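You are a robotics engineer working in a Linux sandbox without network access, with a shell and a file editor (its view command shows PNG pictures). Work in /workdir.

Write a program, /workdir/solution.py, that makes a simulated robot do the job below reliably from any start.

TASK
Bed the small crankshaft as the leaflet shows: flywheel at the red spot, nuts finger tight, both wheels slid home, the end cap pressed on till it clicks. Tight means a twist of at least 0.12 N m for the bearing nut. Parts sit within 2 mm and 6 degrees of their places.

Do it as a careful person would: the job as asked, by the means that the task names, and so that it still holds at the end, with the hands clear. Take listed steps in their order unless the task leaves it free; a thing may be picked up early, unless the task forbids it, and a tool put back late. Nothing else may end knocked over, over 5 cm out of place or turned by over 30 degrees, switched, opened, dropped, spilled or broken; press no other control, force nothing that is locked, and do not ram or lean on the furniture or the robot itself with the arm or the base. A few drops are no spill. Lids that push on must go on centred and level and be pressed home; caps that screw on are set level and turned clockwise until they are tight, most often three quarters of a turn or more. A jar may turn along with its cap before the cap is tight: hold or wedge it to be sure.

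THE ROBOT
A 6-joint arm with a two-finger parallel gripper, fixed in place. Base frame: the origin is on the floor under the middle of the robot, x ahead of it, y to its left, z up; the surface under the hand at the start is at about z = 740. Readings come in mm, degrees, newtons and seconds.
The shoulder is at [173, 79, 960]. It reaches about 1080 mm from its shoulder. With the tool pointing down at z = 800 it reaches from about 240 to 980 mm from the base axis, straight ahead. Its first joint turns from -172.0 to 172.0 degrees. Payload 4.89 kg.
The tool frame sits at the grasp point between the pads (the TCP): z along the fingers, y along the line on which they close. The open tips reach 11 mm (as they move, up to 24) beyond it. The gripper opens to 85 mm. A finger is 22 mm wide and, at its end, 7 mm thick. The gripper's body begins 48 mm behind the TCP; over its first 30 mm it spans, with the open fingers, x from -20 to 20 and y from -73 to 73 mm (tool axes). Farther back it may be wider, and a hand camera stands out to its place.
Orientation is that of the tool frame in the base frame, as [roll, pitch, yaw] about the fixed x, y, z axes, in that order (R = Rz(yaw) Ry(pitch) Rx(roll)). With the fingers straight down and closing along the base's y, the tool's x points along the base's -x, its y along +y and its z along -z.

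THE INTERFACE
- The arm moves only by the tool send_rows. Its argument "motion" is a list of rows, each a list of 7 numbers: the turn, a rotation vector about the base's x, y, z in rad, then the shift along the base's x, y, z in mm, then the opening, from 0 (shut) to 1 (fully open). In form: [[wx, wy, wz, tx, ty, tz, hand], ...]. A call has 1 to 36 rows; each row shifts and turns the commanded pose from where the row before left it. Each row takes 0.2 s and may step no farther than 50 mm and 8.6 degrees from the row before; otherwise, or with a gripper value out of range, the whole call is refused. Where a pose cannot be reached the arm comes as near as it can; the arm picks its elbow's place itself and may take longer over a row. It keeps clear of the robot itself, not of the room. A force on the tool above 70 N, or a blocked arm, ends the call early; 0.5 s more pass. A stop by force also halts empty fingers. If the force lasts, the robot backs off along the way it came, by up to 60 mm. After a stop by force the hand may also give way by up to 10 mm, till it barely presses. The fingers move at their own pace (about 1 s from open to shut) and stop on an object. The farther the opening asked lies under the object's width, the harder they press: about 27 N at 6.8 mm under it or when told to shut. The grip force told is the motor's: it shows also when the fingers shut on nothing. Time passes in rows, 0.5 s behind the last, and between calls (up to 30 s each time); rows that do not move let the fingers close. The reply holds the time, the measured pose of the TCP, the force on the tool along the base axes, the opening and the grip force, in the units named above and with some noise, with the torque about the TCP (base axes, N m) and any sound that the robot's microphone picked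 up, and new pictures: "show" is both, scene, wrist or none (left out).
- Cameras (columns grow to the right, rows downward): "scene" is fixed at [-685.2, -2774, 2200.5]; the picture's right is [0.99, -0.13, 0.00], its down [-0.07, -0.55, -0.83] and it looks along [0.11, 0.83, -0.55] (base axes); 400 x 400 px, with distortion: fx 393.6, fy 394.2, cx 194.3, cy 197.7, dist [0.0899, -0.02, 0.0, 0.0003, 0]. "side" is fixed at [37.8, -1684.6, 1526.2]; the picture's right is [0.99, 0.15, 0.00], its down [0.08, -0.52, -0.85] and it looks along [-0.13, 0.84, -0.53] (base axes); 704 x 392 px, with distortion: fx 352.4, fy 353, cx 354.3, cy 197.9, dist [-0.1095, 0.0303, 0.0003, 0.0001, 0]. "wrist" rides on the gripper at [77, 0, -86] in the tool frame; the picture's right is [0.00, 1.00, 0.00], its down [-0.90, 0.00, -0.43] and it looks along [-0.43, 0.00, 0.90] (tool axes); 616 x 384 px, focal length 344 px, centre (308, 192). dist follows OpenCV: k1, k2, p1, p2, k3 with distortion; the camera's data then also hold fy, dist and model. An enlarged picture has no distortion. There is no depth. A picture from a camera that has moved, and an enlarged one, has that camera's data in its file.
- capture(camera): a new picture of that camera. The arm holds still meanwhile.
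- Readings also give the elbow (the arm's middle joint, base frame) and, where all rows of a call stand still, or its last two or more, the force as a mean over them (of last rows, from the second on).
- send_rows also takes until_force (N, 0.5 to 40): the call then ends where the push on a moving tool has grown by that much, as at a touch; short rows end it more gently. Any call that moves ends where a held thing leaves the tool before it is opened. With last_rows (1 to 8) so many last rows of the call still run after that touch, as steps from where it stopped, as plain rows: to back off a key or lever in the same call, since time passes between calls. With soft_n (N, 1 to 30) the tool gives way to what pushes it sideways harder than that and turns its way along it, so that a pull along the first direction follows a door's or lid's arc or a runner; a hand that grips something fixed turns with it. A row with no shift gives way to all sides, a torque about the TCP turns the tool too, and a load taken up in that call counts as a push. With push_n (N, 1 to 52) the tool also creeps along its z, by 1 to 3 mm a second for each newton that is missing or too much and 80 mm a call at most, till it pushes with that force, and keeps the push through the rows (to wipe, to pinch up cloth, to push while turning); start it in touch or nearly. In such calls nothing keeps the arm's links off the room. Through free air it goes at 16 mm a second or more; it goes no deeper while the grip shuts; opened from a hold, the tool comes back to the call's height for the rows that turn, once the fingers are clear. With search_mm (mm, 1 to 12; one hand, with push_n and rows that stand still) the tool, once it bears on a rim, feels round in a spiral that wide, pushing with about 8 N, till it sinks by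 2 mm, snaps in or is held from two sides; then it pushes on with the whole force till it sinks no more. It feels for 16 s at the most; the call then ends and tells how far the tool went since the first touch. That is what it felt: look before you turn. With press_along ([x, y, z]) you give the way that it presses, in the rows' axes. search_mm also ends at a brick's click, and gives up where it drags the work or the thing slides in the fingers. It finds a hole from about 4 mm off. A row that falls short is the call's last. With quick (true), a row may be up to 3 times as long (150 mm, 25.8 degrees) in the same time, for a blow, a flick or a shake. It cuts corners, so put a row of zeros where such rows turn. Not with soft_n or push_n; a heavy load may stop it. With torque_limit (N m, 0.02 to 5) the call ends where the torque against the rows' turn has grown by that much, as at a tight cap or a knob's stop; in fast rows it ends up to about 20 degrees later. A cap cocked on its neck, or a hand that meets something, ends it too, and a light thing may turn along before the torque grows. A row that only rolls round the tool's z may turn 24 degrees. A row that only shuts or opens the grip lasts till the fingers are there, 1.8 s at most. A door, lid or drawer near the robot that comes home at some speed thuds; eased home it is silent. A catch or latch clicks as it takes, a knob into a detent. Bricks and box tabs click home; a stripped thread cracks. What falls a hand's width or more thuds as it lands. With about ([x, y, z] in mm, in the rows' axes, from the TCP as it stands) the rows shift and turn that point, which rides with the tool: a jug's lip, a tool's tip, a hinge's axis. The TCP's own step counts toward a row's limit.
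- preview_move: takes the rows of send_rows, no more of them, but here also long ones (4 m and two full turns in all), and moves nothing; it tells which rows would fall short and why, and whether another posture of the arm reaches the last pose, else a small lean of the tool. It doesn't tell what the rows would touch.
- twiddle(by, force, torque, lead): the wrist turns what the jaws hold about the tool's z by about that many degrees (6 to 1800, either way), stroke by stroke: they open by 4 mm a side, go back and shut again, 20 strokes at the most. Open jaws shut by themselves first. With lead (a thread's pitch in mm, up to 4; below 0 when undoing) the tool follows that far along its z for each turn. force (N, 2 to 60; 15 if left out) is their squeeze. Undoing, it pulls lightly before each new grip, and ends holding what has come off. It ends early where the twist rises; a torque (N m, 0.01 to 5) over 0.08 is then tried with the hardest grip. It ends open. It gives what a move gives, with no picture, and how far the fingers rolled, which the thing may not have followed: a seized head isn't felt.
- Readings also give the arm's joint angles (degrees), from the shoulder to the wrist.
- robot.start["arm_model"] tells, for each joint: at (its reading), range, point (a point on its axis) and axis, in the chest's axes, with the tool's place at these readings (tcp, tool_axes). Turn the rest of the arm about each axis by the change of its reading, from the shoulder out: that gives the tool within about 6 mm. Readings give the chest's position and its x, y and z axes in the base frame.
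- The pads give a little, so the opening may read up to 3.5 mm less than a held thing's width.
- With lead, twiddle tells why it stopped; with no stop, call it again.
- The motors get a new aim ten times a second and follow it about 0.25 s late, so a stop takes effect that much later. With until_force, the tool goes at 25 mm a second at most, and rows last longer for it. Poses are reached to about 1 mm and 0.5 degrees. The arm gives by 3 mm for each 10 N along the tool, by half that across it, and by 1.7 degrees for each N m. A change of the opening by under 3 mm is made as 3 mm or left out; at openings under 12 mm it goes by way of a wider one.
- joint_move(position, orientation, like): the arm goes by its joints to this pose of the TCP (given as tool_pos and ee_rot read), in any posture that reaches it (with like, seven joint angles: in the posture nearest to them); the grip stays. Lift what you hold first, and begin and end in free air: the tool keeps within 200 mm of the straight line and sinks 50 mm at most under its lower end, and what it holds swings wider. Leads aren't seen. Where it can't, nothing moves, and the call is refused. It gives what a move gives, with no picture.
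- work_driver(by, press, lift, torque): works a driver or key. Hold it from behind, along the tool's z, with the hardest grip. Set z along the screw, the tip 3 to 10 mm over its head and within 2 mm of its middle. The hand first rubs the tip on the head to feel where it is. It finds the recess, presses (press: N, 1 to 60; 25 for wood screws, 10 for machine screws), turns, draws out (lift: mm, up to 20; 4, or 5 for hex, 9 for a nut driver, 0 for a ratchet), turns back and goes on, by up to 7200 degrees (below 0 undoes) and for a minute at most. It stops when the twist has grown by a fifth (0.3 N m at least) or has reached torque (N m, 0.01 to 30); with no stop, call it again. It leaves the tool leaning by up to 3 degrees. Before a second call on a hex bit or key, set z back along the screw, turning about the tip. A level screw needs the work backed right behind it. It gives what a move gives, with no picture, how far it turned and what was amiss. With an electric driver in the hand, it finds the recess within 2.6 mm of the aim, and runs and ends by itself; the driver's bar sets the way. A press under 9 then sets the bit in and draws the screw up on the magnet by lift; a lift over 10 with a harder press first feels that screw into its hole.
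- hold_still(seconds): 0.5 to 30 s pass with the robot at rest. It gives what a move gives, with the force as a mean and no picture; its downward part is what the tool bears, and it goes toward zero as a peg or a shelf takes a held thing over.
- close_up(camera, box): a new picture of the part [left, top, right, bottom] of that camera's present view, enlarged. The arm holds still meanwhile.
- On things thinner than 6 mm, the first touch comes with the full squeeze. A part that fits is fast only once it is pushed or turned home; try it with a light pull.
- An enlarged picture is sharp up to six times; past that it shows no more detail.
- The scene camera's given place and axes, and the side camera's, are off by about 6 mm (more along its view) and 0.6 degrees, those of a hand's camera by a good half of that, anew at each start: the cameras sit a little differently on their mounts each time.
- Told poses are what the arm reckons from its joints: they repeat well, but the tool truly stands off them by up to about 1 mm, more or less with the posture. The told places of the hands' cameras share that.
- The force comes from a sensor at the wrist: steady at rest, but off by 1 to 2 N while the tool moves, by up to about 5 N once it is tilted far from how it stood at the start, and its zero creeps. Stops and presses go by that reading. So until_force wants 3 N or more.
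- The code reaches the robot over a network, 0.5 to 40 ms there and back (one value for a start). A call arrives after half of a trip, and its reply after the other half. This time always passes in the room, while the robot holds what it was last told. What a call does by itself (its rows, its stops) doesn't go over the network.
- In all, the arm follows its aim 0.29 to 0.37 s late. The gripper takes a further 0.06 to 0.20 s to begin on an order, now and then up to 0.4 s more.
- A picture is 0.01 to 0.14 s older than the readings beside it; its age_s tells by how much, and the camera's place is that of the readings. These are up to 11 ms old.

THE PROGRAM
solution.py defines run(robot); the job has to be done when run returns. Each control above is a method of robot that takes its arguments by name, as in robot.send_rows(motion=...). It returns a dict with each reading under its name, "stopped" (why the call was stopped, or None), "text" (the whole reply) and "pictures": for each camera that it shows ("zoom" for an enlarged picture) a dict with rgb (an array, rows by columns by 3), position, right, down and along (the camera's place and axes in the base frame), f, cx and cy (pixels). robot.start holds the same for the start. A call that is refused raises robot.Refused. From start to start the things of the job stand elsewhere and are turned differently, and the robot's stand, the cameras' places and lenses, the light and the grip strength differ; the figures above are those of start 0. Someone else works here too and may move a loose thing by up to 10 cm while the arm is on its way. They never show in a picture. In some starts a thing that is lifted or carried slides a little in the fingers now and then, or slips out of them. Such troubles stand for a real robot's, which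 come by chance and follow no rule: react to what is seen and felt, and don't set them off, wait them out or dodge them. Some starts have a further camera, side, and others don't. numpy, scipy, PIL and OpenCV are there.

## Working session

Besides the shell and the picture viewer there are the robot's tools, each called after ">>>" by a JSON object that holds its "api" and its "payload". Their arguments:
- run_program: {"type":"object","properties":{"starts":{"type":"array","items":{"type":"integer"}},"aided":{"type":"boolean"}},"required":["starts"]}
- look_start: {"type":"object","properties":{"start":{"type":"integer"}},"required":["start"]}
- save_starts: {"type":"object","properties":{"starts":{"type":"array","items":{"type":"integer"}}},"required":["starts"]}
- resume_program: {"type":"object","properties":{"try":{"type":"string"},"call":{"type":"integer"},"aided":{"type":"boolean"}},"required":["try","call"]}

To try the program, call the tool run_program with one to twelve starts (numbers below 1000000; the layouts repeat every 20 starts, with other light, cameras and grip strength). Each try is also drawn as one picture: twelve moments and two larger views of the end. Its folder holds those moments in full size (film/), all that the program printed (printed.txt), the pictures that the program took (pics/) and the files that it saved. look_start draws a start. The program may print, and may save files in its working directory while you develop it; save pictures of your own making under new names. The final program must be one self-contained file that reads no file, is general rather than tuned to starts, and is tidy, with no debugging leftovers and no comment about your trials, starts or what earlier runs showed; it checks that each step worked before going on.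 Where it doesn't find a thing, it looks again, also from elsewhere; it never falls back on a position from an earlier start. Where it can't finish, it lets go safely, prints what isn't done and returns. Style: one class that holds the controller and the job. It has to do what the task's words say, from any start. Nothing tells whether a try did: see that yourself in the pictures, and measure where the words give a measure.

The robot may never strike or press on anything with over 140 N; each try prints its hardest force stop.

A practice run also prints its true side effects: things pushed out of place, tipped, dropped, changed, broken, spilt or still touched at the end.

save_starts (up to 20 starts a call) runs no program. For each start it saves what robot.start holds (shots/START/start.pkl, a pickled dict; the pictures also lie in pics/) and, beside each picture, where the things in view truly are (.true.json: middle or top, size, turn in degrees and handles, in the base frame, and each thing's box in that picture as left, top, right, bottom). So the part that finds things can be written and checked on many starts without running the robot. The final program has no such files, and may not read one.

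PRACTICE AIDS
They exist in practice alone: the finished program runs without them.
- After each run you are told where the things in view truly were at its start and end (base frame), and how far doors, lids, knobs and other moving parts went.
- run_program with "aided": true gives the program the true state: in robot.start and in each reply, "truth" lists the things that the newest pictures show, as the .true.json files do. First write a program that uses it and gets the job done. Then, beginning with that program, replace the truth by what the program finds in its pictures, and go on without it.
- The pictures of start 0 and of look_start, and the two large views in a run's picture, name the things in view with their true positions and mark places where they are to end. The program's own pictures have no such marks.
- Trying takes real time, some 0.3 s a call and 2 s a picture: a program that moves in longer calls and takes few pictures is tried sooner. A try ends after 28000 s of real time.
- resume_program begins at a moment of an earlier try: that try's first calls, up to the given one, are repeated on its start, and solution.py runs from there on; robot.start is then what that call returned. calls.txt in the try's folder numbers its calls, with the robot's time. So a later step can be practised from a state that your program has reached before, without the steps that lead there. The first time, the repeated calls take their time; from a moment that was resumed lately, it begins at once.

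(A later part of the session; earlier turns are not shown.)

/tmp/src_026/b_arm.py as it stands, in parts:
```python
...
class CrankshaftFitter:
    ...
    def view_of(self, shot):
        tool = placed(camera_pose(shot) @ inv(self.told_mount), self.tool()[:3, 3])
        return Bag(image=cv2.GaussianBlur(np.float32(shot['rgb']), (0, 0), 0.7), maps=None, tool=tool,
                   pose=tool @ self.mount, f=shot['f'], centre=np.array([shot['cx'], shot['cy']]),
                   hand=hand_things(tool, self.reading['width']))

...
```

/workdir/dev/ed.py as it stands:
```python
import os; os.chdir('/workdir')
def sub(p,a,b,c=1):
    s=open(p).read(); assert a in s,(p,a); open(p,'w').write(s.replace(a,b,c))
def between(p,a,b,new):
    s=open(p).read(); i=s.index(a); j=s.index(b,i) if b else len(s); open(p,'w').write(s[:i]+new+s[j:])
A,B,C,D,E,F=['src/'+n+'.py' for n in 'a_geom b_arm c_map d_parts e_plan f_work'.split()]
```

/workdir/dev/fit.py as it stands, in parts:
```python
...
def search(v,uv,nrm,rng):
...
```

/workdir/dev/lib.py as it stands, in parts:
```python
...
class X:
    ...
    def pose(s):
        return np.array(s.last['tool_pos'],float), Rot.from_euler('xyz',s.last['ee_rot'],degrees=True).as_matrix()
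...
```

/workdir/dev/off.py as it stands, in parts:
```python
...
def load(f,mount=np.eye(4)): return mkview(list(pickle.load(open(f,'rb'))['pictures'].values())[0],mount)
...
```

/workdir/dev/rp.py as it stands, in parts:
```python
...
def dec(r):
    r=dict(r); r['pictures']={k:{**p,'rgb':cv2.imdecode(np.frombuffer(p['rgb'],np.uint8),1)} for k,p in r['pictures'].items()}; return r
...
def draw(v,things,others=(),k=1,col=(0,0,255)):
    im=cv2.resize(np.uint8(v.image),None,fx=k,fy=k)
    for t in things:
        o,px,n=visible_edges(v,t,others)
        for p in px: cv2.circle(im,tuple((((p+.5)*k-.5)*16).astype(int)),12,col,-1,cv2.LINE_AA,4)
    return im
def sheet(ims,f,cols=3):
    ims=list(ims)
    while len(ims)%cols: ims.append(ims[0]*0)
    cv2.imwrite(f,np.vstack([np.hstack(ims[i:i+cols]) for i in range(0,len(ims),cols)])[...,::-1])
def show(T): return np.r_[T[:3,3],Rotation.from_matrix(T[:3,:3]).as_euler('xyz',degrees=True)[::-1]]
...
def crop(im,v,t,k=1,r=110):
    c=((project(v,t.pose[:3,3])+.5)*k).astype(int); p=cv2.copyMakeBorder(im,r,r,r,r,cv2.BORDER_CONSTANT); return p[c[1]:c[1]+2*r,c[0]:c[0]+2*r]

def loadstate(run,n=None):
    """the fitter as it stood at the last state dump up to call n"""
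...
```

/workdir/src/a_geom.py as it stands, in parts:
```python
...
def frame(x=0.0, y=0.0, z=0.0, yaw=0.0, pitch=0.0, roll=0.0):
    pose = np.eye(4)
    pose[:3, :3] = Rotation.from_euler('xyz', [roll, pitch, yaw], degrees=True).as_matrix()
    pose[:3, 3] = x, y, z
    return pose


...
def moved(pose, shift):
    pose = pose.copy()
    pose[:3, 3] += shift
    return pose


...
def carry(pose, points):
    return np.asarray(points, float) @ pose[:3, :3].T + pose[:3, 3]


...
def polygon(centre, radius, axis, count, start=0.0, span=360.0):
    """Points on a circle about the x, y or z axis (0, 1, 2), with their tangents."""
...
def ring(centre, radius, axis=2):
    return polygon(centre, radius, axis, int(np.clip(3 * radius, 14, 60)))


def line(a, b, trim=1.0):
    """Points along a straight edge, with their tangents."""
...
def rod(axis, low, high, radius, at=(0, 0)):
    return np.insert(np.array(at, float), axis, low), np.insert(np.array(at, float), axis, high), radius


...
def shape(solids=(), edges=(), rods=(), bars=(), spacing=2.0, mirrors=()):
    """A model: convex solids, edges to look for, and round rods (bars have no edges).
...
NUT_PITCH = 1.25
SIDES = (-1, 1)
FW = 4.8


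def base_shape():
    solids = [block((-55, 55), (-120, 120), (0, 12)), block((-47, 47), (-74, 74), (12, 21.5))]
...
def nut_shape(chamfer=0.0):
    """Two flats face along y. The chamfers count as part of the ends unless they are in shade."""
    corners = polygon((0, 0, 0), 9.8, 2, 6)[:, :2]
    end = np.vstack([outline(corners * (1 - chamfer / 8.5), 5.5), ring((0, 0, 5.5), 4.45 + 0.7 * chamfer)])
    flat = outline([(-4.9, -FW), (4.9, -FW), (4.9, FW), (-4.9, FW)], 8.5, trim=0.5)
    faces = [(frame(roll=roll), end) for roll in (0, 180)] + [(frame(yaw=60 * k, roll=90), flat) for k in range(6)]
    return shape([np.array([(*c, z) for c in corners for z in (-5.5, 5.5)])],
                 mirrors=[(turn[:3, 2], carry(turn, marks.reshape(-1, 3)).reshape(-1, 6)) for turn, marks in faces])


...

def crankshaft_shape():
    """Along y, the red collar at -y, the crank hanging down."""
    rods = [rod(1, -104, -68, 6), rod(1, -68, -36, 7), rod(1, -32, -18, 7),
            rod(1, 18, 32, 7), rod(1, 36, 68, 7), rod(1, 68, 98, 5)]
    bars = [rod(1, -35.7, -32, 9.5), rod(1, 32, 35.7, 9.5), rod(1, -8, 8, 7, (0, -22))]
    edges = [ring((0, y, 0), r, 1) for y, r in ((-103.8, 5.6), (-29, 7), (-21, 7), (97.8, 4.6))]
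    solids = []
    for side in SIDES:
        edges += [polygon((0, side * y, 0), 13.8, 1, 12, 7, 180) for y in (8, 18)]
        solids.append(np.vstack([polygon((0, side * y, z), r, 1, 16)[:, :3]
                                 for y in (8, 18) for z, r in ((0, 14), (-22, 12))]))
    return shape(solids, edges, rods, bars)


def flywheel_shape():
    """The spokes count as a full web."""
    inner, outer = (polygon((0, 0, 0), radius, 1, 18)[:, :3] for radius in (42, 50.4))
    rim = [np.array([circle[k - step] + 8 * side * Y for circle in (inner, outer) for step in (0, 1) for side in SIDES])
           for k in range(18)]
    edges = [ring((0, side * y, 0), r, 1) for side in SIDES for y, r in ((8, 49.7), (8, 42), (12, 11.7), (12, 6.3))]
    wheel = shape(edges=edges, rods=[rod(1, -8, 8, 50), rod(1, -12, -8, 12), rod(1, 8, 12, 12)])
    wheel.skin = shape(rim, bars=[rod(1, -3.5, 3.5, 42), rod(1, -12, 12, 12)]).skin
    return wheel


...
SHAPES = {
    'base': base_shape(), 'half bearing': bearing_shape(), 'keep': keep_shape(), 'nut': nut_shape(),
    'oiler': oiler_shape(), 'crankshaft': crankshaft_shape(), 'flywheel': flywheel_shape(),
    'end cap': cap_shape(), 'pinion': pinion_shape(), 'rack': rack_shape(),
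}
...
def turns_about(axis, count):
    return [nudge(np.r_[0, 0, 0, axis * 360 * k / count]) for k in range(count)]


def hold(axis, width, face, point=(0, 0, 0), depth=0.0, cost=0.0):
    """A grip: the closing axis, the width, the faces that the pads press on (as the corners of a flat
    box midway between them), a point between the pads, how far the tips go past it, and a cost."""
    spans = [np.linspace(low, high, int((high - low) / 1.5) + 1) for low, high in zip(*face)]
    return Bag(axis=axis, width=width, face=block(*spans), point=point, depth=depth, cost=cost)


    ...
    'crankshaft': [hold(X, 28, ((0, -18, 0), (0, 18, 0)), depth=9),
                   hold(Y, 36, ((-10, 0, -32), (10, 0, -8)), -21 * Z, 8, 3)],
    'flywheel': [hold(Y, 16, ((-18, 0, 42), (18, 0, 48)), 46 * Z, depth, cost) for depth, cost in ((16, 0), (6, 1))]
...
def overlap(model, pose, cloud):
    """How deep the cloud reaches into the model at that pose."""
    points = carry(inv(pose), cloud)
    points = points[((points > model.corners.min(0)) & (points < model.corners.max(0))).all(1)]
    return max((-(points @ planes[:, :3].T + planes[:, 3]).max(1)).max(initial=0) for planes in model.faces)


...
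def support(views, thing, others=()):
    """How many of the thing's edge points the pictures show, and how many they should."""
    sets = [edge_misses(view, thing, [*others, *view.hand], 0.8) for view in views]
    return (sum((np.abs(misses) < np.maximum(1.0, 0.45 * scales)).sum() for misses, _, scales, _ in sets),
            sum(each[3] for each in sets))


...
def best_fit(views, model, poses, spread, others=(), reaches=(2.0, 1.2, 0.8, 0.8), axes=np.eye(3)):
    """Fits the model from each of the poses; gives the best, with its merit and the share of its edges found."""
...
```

View /workdir/dev/a.png

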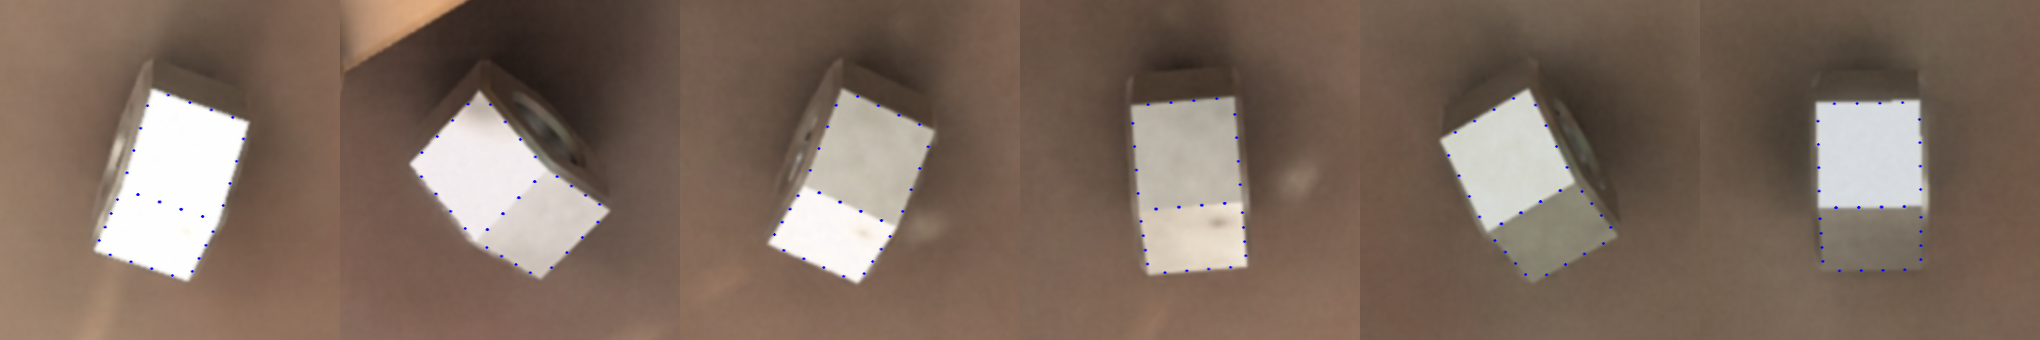

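```bash
cd /workdir; sed -i 's/^FW = 4.8$//; s/(-4.9, -FW), (4.9, -FW), (4.9, FW), (-4.9, FW)/(-4.9, -4.7), (4.9, -4.7), (4.9, 4.7), (-4.9, 4.7)/' src/a_geom.py; python - <<'E'
s=open('/workdir/src/a_geom.py').read().replace("SIDES = (-1, 1)\n\n\n\n","SIDES = (-1, 1)\n\n\n"); open('/workdir/src/a_geom.py','w').write(s)
E
cat > dev/t38.py <<'E'
# collect the search_space calls of earlier runs
from rp import *
import re
out=[]
for d in sorted(glob.glob('/workdir/runs/02[56]_*')):
    run=os.path.basename(d); L=open(d+'/log.txt').read().split('\n'); R=None; last=0
    for k,l in enumerate(L):
        m=re.match(r'\[(\d+)\] (\w*)',l)
        if not m: continue
        n=int(m.group(1))
        if m.group(2)=='search_space' and n>last:
            if R is None: s0=loadstate(run,n); R=s0.f.R
            ns=sorted(int(os.path.basename(p)[5:-3]) for p in glob.glob(d+'/state*.pk')); kk=max(x for x in ns if x<n)
            th=pickle.load(open(f'{d}/state{kk}.pk','rb'))['things']
            V=[]
            for i in range(last+1,n+1):
                if R[i][0]=='close_up':
                    s0.reading=next(r for _,_,r in R[i::-1] if 'tool_pos' in r); v=s0.view_of(list(dec(R[i][2])['pictures'].values())[0]); v.image=np.uint8(v.image.round()); V.append(v)
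            kind=next(re.search(r'lose ([a-z ]+) \[',x).group(1) for x in L[k::-1] if 'lose' in x)
            res=eval(l.split('search_space ')[1]); 
            nov=next((eval(x.split('novelties ')[1]) for x in L[k::-1] if 'novelties' in x),None)
            out.append(Bag(run=run,n=n,kind=kind,views=V[-3:],things=[(t.kind,t.pose,t.shape if t.kind not in SHAPES else None) for t in th if t.kind not in('unknown','surroundings','leaflet')],base=s0.base.pose,res=res and s0.base.pose@frame(*res[0][1]),nov=nov,after=[x for x in L[k+1:k+14] if re.search('plan|still|see_held|lose',x)][:4]))
        last=n
print(len(out),sum(len(c.res)>0 for c in out)); pickle.dump(out,open('/workdir/dev/spaces.pk','wb'))
E
python dev/t38.py; ls -la dev/spaces.pk; df -h /workdir | tail -1
```

```text
165 67
-rw-r--r-- 1 agent agent 391428982 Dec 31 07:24 dev/spaces.pk
/dev/vda        252G   11G   71G  13% /
```

```bash
cd /workdir; cat > dev/t39.py <<'E'
from rp import *
C=pickle.load(open('/workdir/dev/spaces.pk','rb'))
for c in C:
    if not len(c.res): continue
    for v in c.views: v.image=np.float32(v.image)
    th=[Bag(kind=k,pose=p,shape=sh or SHAPES[k]) for k,p,sh in c.things]
    for t in th: t.shape.mirrors=t.shape.mirrors or ()
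    M=SHAPES[c.kind]; t=best_fit(c.views,M,[c.res],(1,1,1,2,2,2),th,(1.2,.8,.8))
    cloud=np.vstack([carry(x.pose,x.shape.skin) for x in th]); low=carry(t.pose,M.corners)[:,2].min()-c.base[2,3]
    print(c.run[4:],c.n,c.kind,show(inv(c.base)@t.pose)[:3].round(),'share %.2f'%t.share,'n',support(c.views,t,th)[1],support(c.views,t)[1],['%.2f'%(f/max(n,1)) for f,n in(support([v],t,th) for v in c.views)],'low %.1f ov %.1f down %.1f'%(low,overlap(M,t.pose,cloud),overlap(M,moved(t.pose,-5*Z),cloud)),'|',' '.join(x.split()[1]+(x.split()[2][0] if 'still' in x else '') for x in c.after))
E
python dev/t39.py
```

```text
start10 451 flywheel [  -1. -167.   50.] share 0.84 n 399 566 ['0.81', '0.84', '0.86'] low 1.0 ov 0.0 down 0.0 | == still_thereT see_held
start10 635 pinion [ 72. 231.  15.] share 0.64 n 356 356 ['0.49', '0.69', '0.73'] low 0.4 ov 0.0 down 0.0 | == still_thereT see_held
start11 170 crankshaft [77. -3. 14.] share 0.92 n 458 484 ['0.96', '0.91', '0.87'] low -0.4 ov 4.8 down 5.0 | == !!
start11 200 crankshaft [77. -3. 14.] share 0.94 n 446 492 ['0.97', '0.90', '0.93'] low -7.7 ov 5.0 down 5.0 | == !!
start11 228 crankshaft [77. -3. 14.] share 0.90 n 493 516 ['0.96', '0.89', '0.83'] low -16.8 ov 0.8 down 0.0 | ==
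start12 354 nut [-10.  -9.  40.] share 0.52 n 23 64 ['0.57', '0.44', '0.00'] low 30.1 ov 3.6 down 0.2 | == still_thereT see_held
start12 432 nut [-13.  -1.  40.] share 0.20 n 76 114 ['0.16', '0.24', '0.00'] low 31.8 ov 0.0 down 0.0 | == !!
start12 460 nut [-16. -15.  66.] share 0.41 n 46 80 ['0.36', '0.47', '0.50'] low 55.7 ov 5.1 down 4.5 | == == still_thereT
start12 565 oiler [ -0.  50. 108.] share 0.85 n 142 157 ['0.81', '0.89', '0.85'] low 93.9 ov 0.4 down 4.7 | == still_thereT == still_thereT
start12 797 end cap [  54. -182.   11.] share 0.95 n 165 243 ['0.94', '0.96', '0.00'] low -0.3 ov 0.0 down 0.0 | == still_thereT see_held
start12 888 pinion [ 75. 230.  11.] share 0.73 n 464 464 ['0.74', '0.70', '0.76'] low -1.1 ov 0.0 down 0.0 | == still_thereT see_held
start13 483 flywheel [   1. -131.   50.] share 0.87 n 461 479 ['0.90', '0.82', '0.94'] low 0.5 ov 0.0 down 0.0 | == still_thereT see_held
start13 561 end cap [ -57. -155.   12.] share 0.95 n 251 251 ['0.99', '0.95', '0.93'] low 0.5 ov 0.0 down 0.0 | == still_thereT see_held
start13 625 pinion [ 86. 152.  12.] share 0.66 n 346 463 ['0.68', '0.68', '0.53'] low -0.7 ov 0.0 down 0.0 | == still_thereT see_held
start14 179 crankshaft [119.  -1.  43.] share 0.83 n 496 518 ['0.67', '0.95', '0.88'] low 9.8 ov 0.9 down 5.7 | == still_thereT see_held ==
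start14 530 flywheel [   4. -131.   51.] share 0.86 n 469 484 ['0.90', '0.83', '0.84'] low 1.5 ov 0.0 down 0.0 | == still_thereT see_held
start14 605 end cap [ 125. -244.   11.] share 0.97 n 258 258 ['0.98', '0.95', '0.99'] low 0.8 ov 0.0 down 0.0 | == still_thereT == still_thereT
start14 767 pinion [120. 330.  12.] share 0.68 n 375 464 ['0.67', '0.73', '0.59'] low -0.5 ov 0.0 down 0.0 | == still_thereT == still_thereT
start15 157 crankshaft [121.   0.  43.] share 0.84 n 488 509 ['0.68', '0.99', '0.88'] low 9.9 ov 1.2 down 6.1 | == still_thereT see_held ==
start15 437 flywheel [  27. -347.   12.] share 0.91 n 640 640 ['0.89', '0.93', '0.90'] low -0.4 ov 0.0 down 0.0 | == still_thereT == still_thereT
start15 518 end cap [ 123. -237.   11.] share 0.97 n 188 236 ['0.97', '0.93', '0.99'] low 0.3 ov 0.0 down 0.0 | == still_thereT see_held
start15 592 pinion [ 70. 173.  12.] share 0.75 n 465 465 ['0.71', '0.76', '0.77'] low -0.8 ov 0.0 down 0.0 | == still_thereT == still_thereT
start16 164 crankshaft [ 0. -0. 75.] share 0.88 n 435 515 ['0.84', '0.90', '0.91'] low 40.9 ov 0.3 down 5.2 | == still_thereT see_held
start16 459 flywheel [   8. -313.   11.] share 0.83 n 639 639 ['0.69', '0.92', '0.88'] low -1.2 ov 0.0 down 0.0 | == still_thereT == still_thereT
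start16 525 end cap [ 155. -239.   11.] share 0.97 n 246 246 ['1.00', '0.93', '0.98'] low -0.0 ov 0.0 down 0.0 | == still_thereT see_held
start17 170 crankshaft [88. -0. 14.] share 0.88 n 486 494 ['0.85', '0.91', '0.89'] low -10.5 ov 0.0 down 1.0 | == !!
start17 197 crankshaft [88. -0. 14.] share 0.90 n 488 497 ['0.89', '0.90', '0.90'] low -11.3 ov 0.0 down 1.2 | == !!
start17 225 crankshaft [88. -0. 14.] share 0.92 n 487 495 ['0.92', '0.91', '0.91'] low -11.4 ov 0.0 down 1.1 | ==
start18 145 half bearing [  4. 180.   8.] share 0.91 n 333 333 ['0.84', '0.97', '0.92'] low -1.0 ov 0.0 down 0.0 | == still_thereT see_held ==
start19 144 crankshaft [-0. -1. 75.] share 0.83 n 451 517 ['0.73', '0.87', '0.92'] low 41.4 ov 0.4 down 5.0 | == still_thereT see_held
start19 449 nut [-17. -13.  67.] share 0.36 n 101 156 ['0.30', '0.52', '0.29'] low 57.0 ov 4.8 down 4.7 | == !!
start19 480 nut [-15.  -3.  57.] share 0.26 n 125 130 ['0.16', '0.22', '0.42'] low 46.8 ov 1.8 down 2.3 | == !!
start19 521 nut [106.   4.  -3.] share 0.48 n 44 146 ['0.45', '0.40', '1.00'] low -12.2 ov 3.7 down 0.2 | == still_thereF !!
start19 530 nut [-30.  47. 104.] share 0.33 n 128 130 ['0.19', '0.41', '0.45'] low 95.0 ov 5.1 down 4.1 | == still_thereF !!
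start19 563 nut [-16. -19.  69.] share 0.32 n 79 146 ['0.22', '0.55', '0.33'] low 57.6 ov 4.3 down 4.0 | == == still_thereT see_held
start19 650 flywheel [   5. -250.   50.] share 0.89 n 548 563 ['0.87', '0.86', '0.93'] low 0.3 ov 0.0 down 0.0 | == still_thereT see_held
start19 721 flywheel [-176. -233.   50.] share 0.84 n 636 636 ['0.83', '0.84', '0.85'] low 0.6 ov 0.0 down 0.0 | == still_thereT see_held
start8 229 crankshaft [119.   0.  43.] share 0.83 n 493 517 ['0.63', '0.96', '0.93'] low 13.0 ov 0.9 down 5.7 | == still_thereT see_held ==
start8 346 keep [-93. 248.   5.] share 0.90 n 300 300 ['0.85', '0.96', '0.89'] low -0.6 ov 0.0 down 0.0 | == still_thereT see_held
start8 481 nut [-17.  -9.  40.] share 0.16 n 105 140 ['0.18', '0.11', '1.00'] low 28.9 ov 0.0 down 0.0 | == still_thereT see_held
start8 571 nut [-11.   4.  47.] share 0.52 n 27 64 ['0.50', '0.00', '0.55'] low 37.6 ov 3.8 down 1.4 | == !!
start8 600 nut [-16.  12.  41.] share 0.37 n 43 80 ['0.41', '0.00', '0.31'] low 30.5 ov 1.0 down 0.0 | == == ==
start8 799 flywheel [   3. -335.   11.] share 0.91 n 640 640 ['0.89', '0.90', '0.92'] low -0.7 ov 0.0 down 0.0 | == still_thereT !!
start8 832 flywheel [   7. -332.   12.] share 0.95 n 640 640 ['0.97', '0.96', '0.93'] low -0.5 ov 0.0 down 0.0 | == still_thereT see_held
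start8 1038 pinion [  7. 190.  15.] share 0.67 n 347 347 ['0.67', '0.81', '0.54'] low 0.1 ov 0.0 down 0.0 | == still_thereT see_held
start9 149 crankshaft [120.   0.  43.] share 0.85 n 507 518 ['0.72', '0.96', '0.88'] low 9.5 ov 0.1 down 5.0 | == still_thereT see_held ==
start9 324 nut [-13.  -2.  41.] share 0.11 n 90 130 ['0.10', '0.13', '0.00'] low 31.3 ov 1.5 down 0.0 | == still_thereT see_held
start9 403 nut [-14.  -5.  45.] share 0.26 n 89 162 ['0.17', '1.00', '0.29'] low 34.7 ov 3.0 down 0.5 | == !! !!
start9 412 nut [102. -18.  50.] share 0.13 n 124 124 ['0.13', '0.12', '0.13'] low 39.1 ov 0.0 down 0.0 | == !! !!
start9 446 nut [-13.  -2.  41.] share 0.11 n 92 130 ['0.08', '0.16', '0.00'] low 31.3 ov 1.5 down 0.0 | == == !! !!
start9 456 nut [102. -13.  62.] share 0.29 n 73 73 ['0.30', '0.44', '0.19'] low 50.3 ov 0.0 down 0.0 | == == !! !!
start9 490 nut [-20.  -9.  71.] share 0.19 n 108 124 ['0.17', '0.13', '0.67'] low 60.7 ov 3.2 down 2.7 | == !! !!
start9 499 nut [106.  15.  -3.] share 0.68 n 28 130 ['1.00', '0.55', '1.00'] low -11.3 ov 4.5 down 0.4 | == !! !!
start9 533 nut [-20. -21.  64.] share 0.22 n 54 64 ['0.16', '0.31', '0.33'] low 53.2 ov 0.0 down 0.0 | == == still_thereT ==
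start9 544 nut [106. -12.  -3.] share 0.48 n 31 130 ['0.60', '0.38', '0.80'] low -11.1 ov 4.8 down 0.6 | == == still_thereT ==
start9 764 oiler [106.  48.  65.] share 0.83 n 18 18 ['0.83', '0.00', '0.00'] low 52.4 ov 0.0 down 0.0 | == still_thereT see_held ==
start9 770 oiler [  2.  50. 110.] share 0.84 n 175 175 ['0.84', '0.82', '0.86'] low 103.0 ov 0.3 down 4.7 | == still_thereT see_held ==
start9 865 oiler [-2. 85. 19.] share 0.90 n 169 175 ['0.79', '0.92', '0.98'] low 11.9 ov 0.0 down 4.7 | == !!
start9 911 oiler [-2. 85. 19.] share 0.88 n 170 174 ['0.80', '0.89', '0.94'] low 12.2 ov 0.0 down 4.4 | == !!
start9 957 oiler [-2. 85. 20.] share 0.84 n 167 173 ['0.74', '0.85', '0.94'] low 12.3 ov 0.0 down 4.3 | == == still_thereT see_held
start9 1037 end cap [  53. -168.   11.] share 0.87 n 247 247 ['0.95', '0.88', '0.82'] low 0.1 ov 0.0 down 0.0 | == still_thereT see_held
start9 1122 pinion [ 14. 289.  16.] share 0.62 n 340 340 ['0.67', '0.59', '0.60'] low 1.0 ov 0.0 down 0.0 | == still_thereT see_held
start105 322 nut [-14.  -0.  40.] share 0.19 n 119 130 ['0.29', '0.15', '0.11'] low 29.9 ov 0.0 down 0.0 | == still_thereT see_held
start105 397 nut [-17. -14.  36.] share 0.24 n 75 140 ['0.11', '0.38', '0.00'] low 26.3 ov 0.0 down 0.0 | == !!
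start105 429 nut [-15.   2.  42.] share 0.20 n 99 162 ['0.17', '0.16', '0.56'] low 31.3 ov 0.6 down 0.0 | ==
start108 473 oiler [  4.  55. 110.] share 0.90 n 179 184 ['0.96', '0.79', '0.96'] low 102.7 ov 0.7 down 4.7 | == still_thereT see_held ==
start111 439 oiler [ -4. -46. 111.] share 0.80 n 171 171 ['0.86', '0.71', '0.83'] low 103.5 ov 0.0 down 4.7 | == still_thereT see_held ==
```

```bash
cd /workdir; cat > dev/t40.py <<'E'
from rp import *
C=pickle.load(open('/workdir/dev/spaces.pk','rb')); ims=[]
for c in C:
    if (c.run[4:],c.n) in (('start11',170),('start17',170),('start14',179)):
        for v in c.views:
            v.image=np.float32(v.image); t=Bag(shape=SHAPES[c.kind],pose=c.res); im=cv2.resize(np.uint8(255*(v.image/255)**.6),None,fx=3,fy=3,interpolation=cv2.INTER_CUBIC)
            ims.append(crop(im,v,t,3,260))
sheet(ims,'dev/a.png',3)
E
python dev/t40.py
```

```text
(no output)
```

View /workdir/dev/a.png

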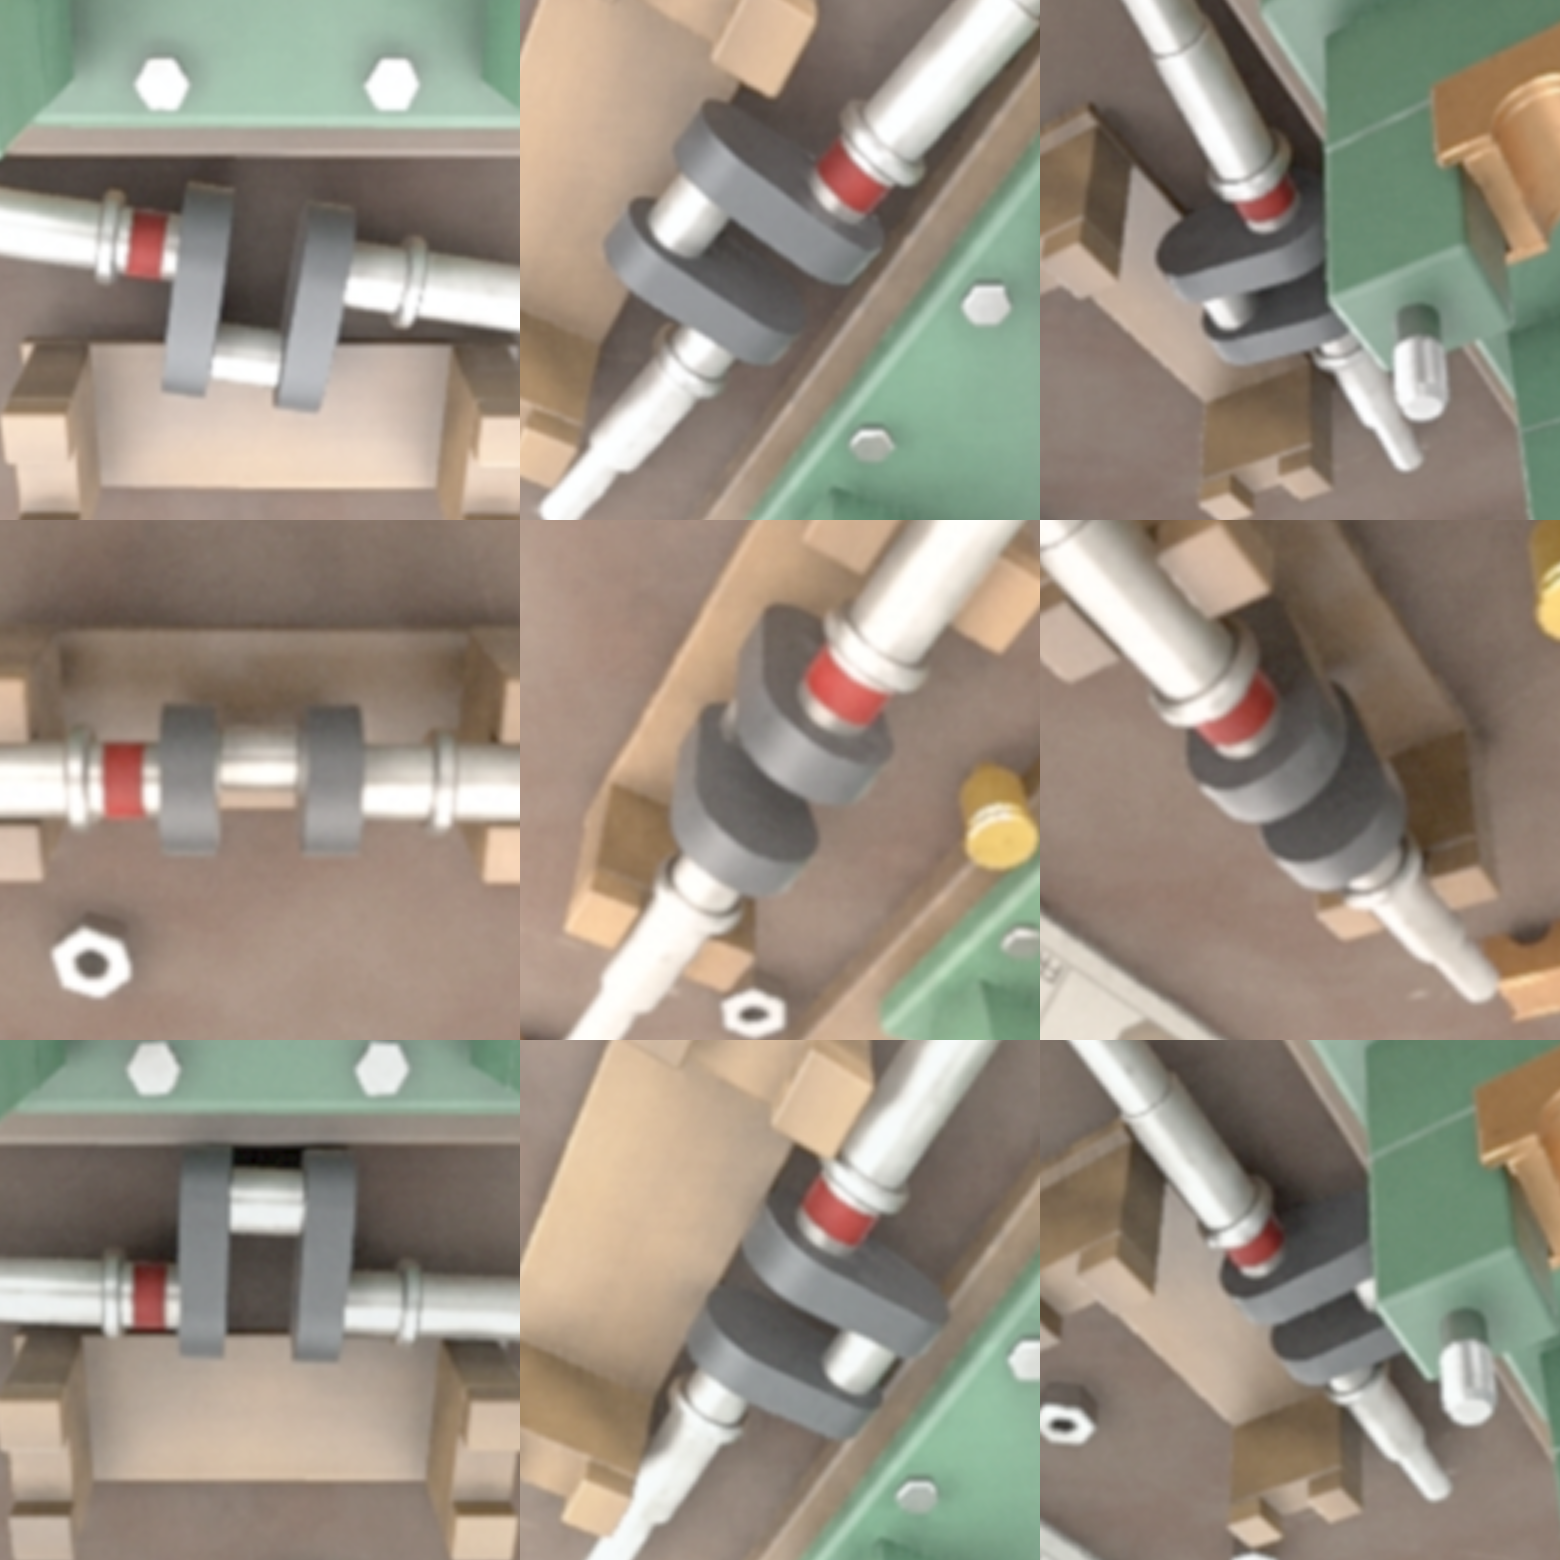

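```bash
cd /workdir/dev; cat > /tmp/e.py <<'E'
exec(open('ed.py').read())
between(A,'def crankshaft_shape','def flywheel_shape','''def crankshaft_shape():
    """Along y, the red collar at -y, the crank hanging down."""
    rods = [rod(1, -104, -68, 6), rod(1, -68, -36, 7), rod(1, -32, -18, 7), rod(1, -8, 8, 7, (0, -22)),
            rod(1, 18, 32, 7), rod(1, 36, 68, 7), rod(1, 68, 98, 5)]
    bars = [rod(1, -35.7, -32, 9.5), rod(1, 32, 35.7, 9.5)]
    edges = [ring((0, y, 0), r, 1) for y, r in ((-103.8, 5.6), (-29, 7), (-21, 7), (97.8, 4.6))]
    for y in (-18, -8, 8, 18):
        edges += [polygon((0, y, 0), 13.8, 1, 12, 7, 180), polygon((0, y, -22), 11.8, 1, 8, 191, 180)]
        edges += [line((side * 13.8, y, -1), (side * 11.8, y, -23), 4) for side in SIDES]
    webs = [np.vstack([polygon((0, side * y, z), r, 1, 16)[:, :3] for y in (8, 18) for z, r in ((0, 14), (-22, 12))])
            for side in SIDES]
    return shape(webs, edges, rods, bars)


''')
sub(A,'''                   hold(Y, 36, ((-10, 0, -32), (10, 0, -8)), -21 * Z, 8, 3)],''','''                   hold(Y, 36, ((-10, 0, -32), (10, 0, -8)), -21 * Z, 8, 3),
                   hold(Z, 48, ((0, -18, -10), (0, 18, -10)), -10 * Z, 9, 2)],''')
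E
python /tmp/e.py; cd ..; cat > dev/t41.py <<'E'
from rp import *
C=pickle.load(open('/workdir/dev/spaces.pk','rb')); ims=[]
for c in C:
    if c.kind!='crankshaft' or not len(c.res): continue
    for v in c.views: v.image=np.float32(v.image)
    th=[Bag(kind=k,pose=p,shape=sh or SHAPES[k]) for k,p,sh in c.things]
    for t in th: t.shape.mirrors=t.shape.mirrors or ()
    M=SHAPES[c.kind]; t0=time.time()
    T=[best_fit(c.views,M,[c.res@a@b],(1,1,1,8,8,8),th,(3,2,1.2,.8,.8)) for a in turns_about(Z,2) for b in turns_about(Y,18)]
    t=max(T,key=lambda t:t.merit)
    cloud=np.vstack([carry(x.pose,x.shape.skin) for x in th]); low=carry(t.pose,M.corners)[:,2].min()-c.base[2,3]
    P=inv(c.base)@t.pose
    print(c.run[4:],c.n,'%.0fs'%(time.time()-t0),P[:3,3].round(1),P[:3,1].round(2),P[:3,2].round(2),'share %.2f'%t.share,np.array([x.merit for x in T]).reshape(2,-1).max(1).round(),sorted(round(x.merit) for x in T)[-5:],'low %.1f ov %.1f down %.1f'%(low,overlap(M,t.pose,cloud),overlap(M,moved(t.pose,-5*Z),cloud)))
    if (c.run[4:],c.n) in (('start11',170),('start17',170),('start14',179)):
        ims+=[crop(draw(v,[t],th,3),v,t,3,200) for v in c.views]
sheet(ims,'dev/a.png',3)
E
python dev/t41.py
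```

```text
start11 170 3s [76.6 -2.6 13.6] [0.15 0.99 0.  ] [-0.99  0.15 -0.09] share 0.86 [464. 186.] [268, 270, 287, 464, 464] low -0.4 ov 2.5 down 5.0
start11 200 3s [76.7 -2.6 13.6] [ 0.15  0.99 -0.  ] [-0.99  0.15 -0.07] share 0.88 [497. 254.] [262, 267, 493, 497, 497] low -0.4 ov 2.8 down 5.0
start11 228 3s [76.6 -2.7 13.6] [0.15 0.99 0.  ] [-0.98  0.15 -0.09] share 0.89 [519. 222.] [275, 284, 517, 518, 519] low -0.4 ov 2.3 down 4.9
start14 179 3s [119.1  -0.7  43.6] [0.01 1.   0.  ] [-0.15 -0.    0.99] share 0.81 [362. 151.] [133, 151, 227, 228, 362] low 9.9 ov 0.9 down 5.7
start15 157 3s [120.6   0.1  42.8] [ 0.  1. -0.] [0.16 0.   0.99] share 0.81 [395. 184.] [175, 184, 197, 390, 395] low 9.2 ov 1.2 down 6.1
start16 164 3s [ 0.4 -0.2 74.7] [0. 1. 0.] [-0.18 -0.    0.98] share 0.87 [408. 169.] [212, 221, 240, 248, 408] low 41.2 ov 0.4 down 5.1
start17 170 3s [88.  -0.2 14.1] [0.04 1.   0.  ] [ 1.   -0.04  0.01] share 0.86 [470. 227.] [262, 272, 463, 464, 470] low 0.1 ov 1.2 down 1.2
start17 197 3s [88.1 -0.2 14. ] [0.04 1.   0.  ] [ 1.   -0.04  0.01] share 0.86 [483. 216.] [266, 273, 476, 481, 483] low 0.0 ov 1.0 down 1.2
start17 225 3s [88.  -0.2 14. ] [0.04 1.   0.  ] [ 1.   -0.04  0.01] share 0.88 [515. 245.] [320, 321, 501, 509, 515] low -0.0 ov 1.2 down 1.2
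start19 144 3s [-0.2 -0.6 74.8] [ 0.  1. -0.] [-0.19  0.    0.98] share 0.83 [355. 146.] [153, 178, 181, 184, 355] low 41.4 ov 0.4 down 4.9
start8 229 3s [119.4   0.1  43. ] [0.01 1.   0.  ] [-0.14 -0.    0.99] share 0.80 [360. 201.] [196, 201, 218, 357, 360] low 9.3 ov 0.9 down 5.6
start9 149 3s [120.5   0.5  43.3] [ 0.01  1.   -0.  ] [ 0.09 -0.    1.  ] share 0.80 [367. 135.] [186, 187, 244, 244, 367] low 9.4 ov 0.1 down 4.9
```

View /workdir/dev/a.png

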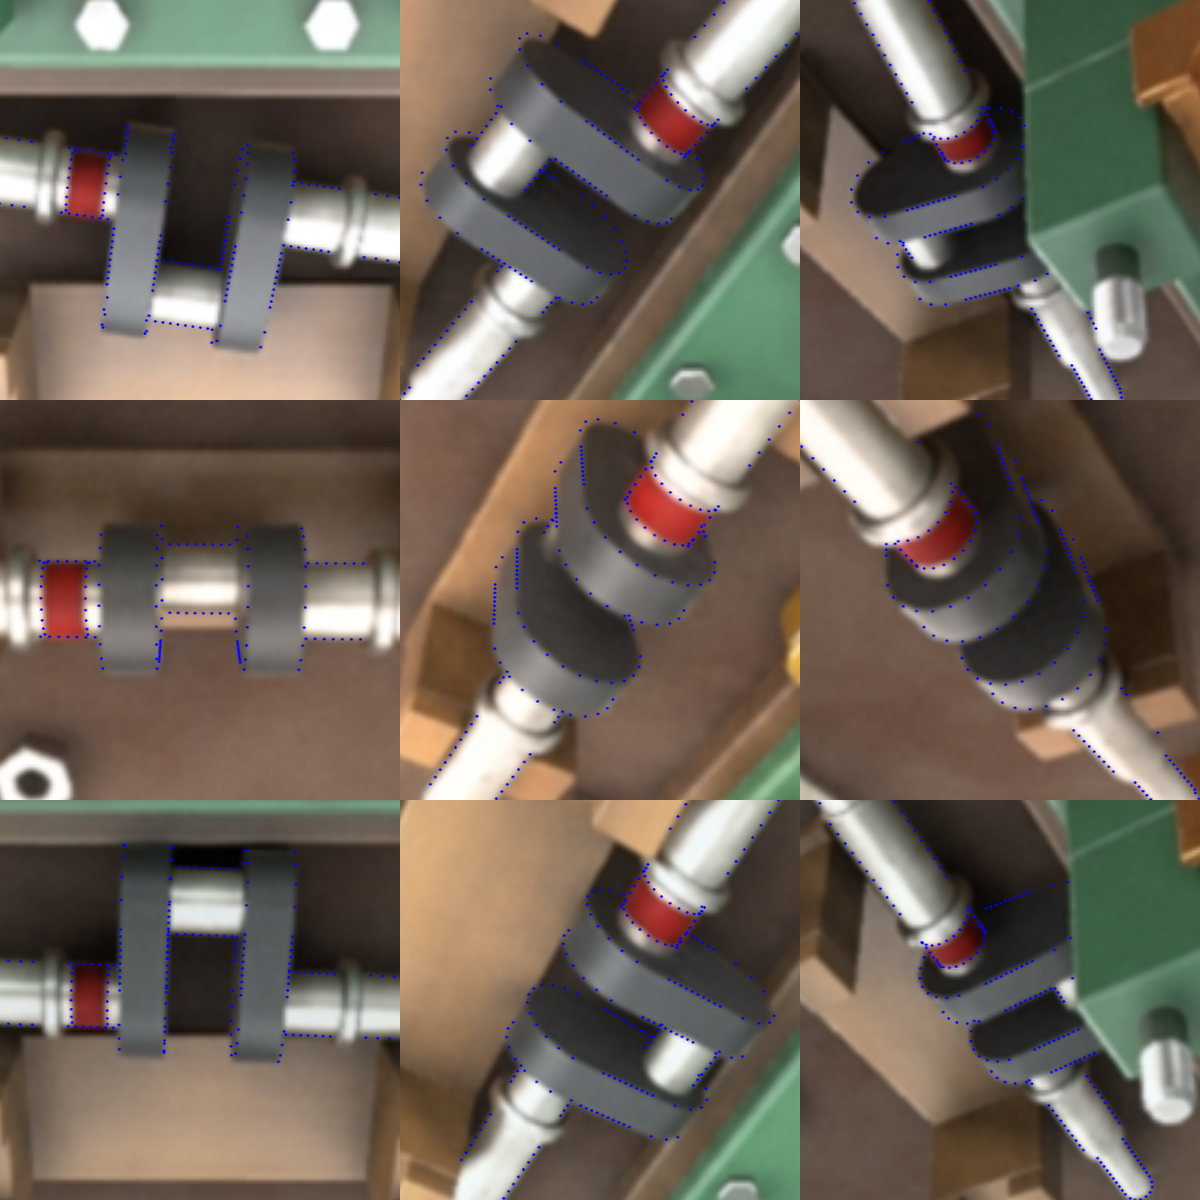

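```bash
cd /workdir; cat > dev/t42.py <<'E'
from rp import *
C=pickle.load(open('/workdir/dev/spaces.pk','rb')); ims=[]
for c in C:
    if c.kind!='pinion': continue
    print(c.run,c.n,len(c.res),len(c.views))
    if (c.run[4:],c.n) in (('start10',635),('start9',1122),('start12',888)):
        for v in c.views:
            v.image=np.float32(v.image); t=Bag(shape=SHAPES[c.kind],pose=c.res); v.image=255*(v.image/255)**.7
            ims.append(crop(draw(v,[t],(),2),v,t,2,220))
c=[c for c in C if c.kind=='pinion' and c.run.endswith('t16')][0]
ims+=[cv2.resize(np.uint8(v.image),None,fx=1.146,fy=1.146)[:440,130:570] for v in c.views]
sheet(ims,'dev/a.png',3)
E
python dev/t42.py; grep -n "" runs/025_start16/log.txt | sed -n '/plan pinion/,$p' | cut -c1-250 | head -20
```

```text
025_start10 552 0 3
025_start10 564 0 3
025_start10 573 0 3
025_start10 580 0 3
025_start10 588 0 3
025_start10 595 0 3
025_start10 626 0 3
025_start10 635 4 3
025_start12 881 0 3
025_start12 888 4 3
025_start13 625 4 3
025_start14 667 0 3
025_start14 678 0 3
025_start14 687 0 3
025_start14 693 0 3
025_start14 702 0 3
025_start14 712 0 3
025_start14 719 0 3
025_start14 751 0 3
025_start14 761 0 3
025_start14 767 4 3
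025_start15 585 0 3
025_start15 592 4 3
025_start16 590 0 3
025_start16 602 0 3
025_start16 610 0 3
025_start16 618 0 3
025_start16 625 0 3
025_start16 631 0 3
025_start16 638 0 3
025_start16 667 0 3
025_start16 678 0 3
025_start16 687 0 3
025_start16 694 0 3
025_start16 701 0 3
025_start16 708 0 3
025_start16 737 0 3
025_start16 749 0 3
025_start16 757 0 3
025_start16 764 0 3
025_start16 771 0 3
025_start16 777 0 3
025_start8 947 0 3
025_start8 959 0 3
025_start8 971 0 3
025_start8 981 0 3
025_start8 987 0 3
025_start8 995 0 3
025_start8 1002 0 3
025_start8 1031 0 3
025_start8 1038 4 3
025_start9 1122 4 3
202:[548] == plan pinion ([129.7, 324.8, 44.1, 1.2, -0.0, -0.0], 'cost 2.0', 'in_hand', [-13.0, -0.0, 16.9, 90.0, 0.0, -180.0], 32) 
203:[551] still_there True [0.1, -0.1, 0.3, -0.6, 0.0, -0.1]
204:[558] !! lose pinion [129. 355.  61.] DROP
205:[558] take None  snap [128.6, 373.1, 61.3]
206:[579] novelties [([-44.0, -62.0, 29.0], 27), ([-23.0, -0.0, 52.0], 1523), ([6.0, -234.0, 64.0], 10), ([81.0, 32.0, 111.0], 17), ([88.0, 0.0, 81.0], 10), ([104.0, 3.0, 27.0], 244), ([124.0, 385.0, 43.0], 1295)]
207:[590] search_space []
208:[602] search_space []
209:[610] search_space []
210:[618] search_space []
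211:[625] search_space []
212:[625] map_parts [('unkn', [130.0, 394.0, -0.0, -0.1, -0.0, -0.0])]
213:[625] search_table [('unkn', [130.0, 394.0, -0.0, -0.1, -0.0, -0.0])]
214:[631] search_space []
215:[638] search_space []
216:[638] find_again None  snap [1.6, 112.7, 175.6]
217:[638] == plan pinion None 
218:[658] novelties [([-45.0, -65.0, 29.0], 40), ([-23.0, 1.0, 52.0], 1527), ([23.0, -201.0, 82.0], 17), ([82.0, -32.0, 111.0], 10), ([83.0, 32.0, 116.0], 10), ([104.0, -1.0, 28.0], 223), ([123.0, 384.0, 43.0], 1312)]
219:[667] search_space []
220:[678] search_space []
221:[687] search_space []
```

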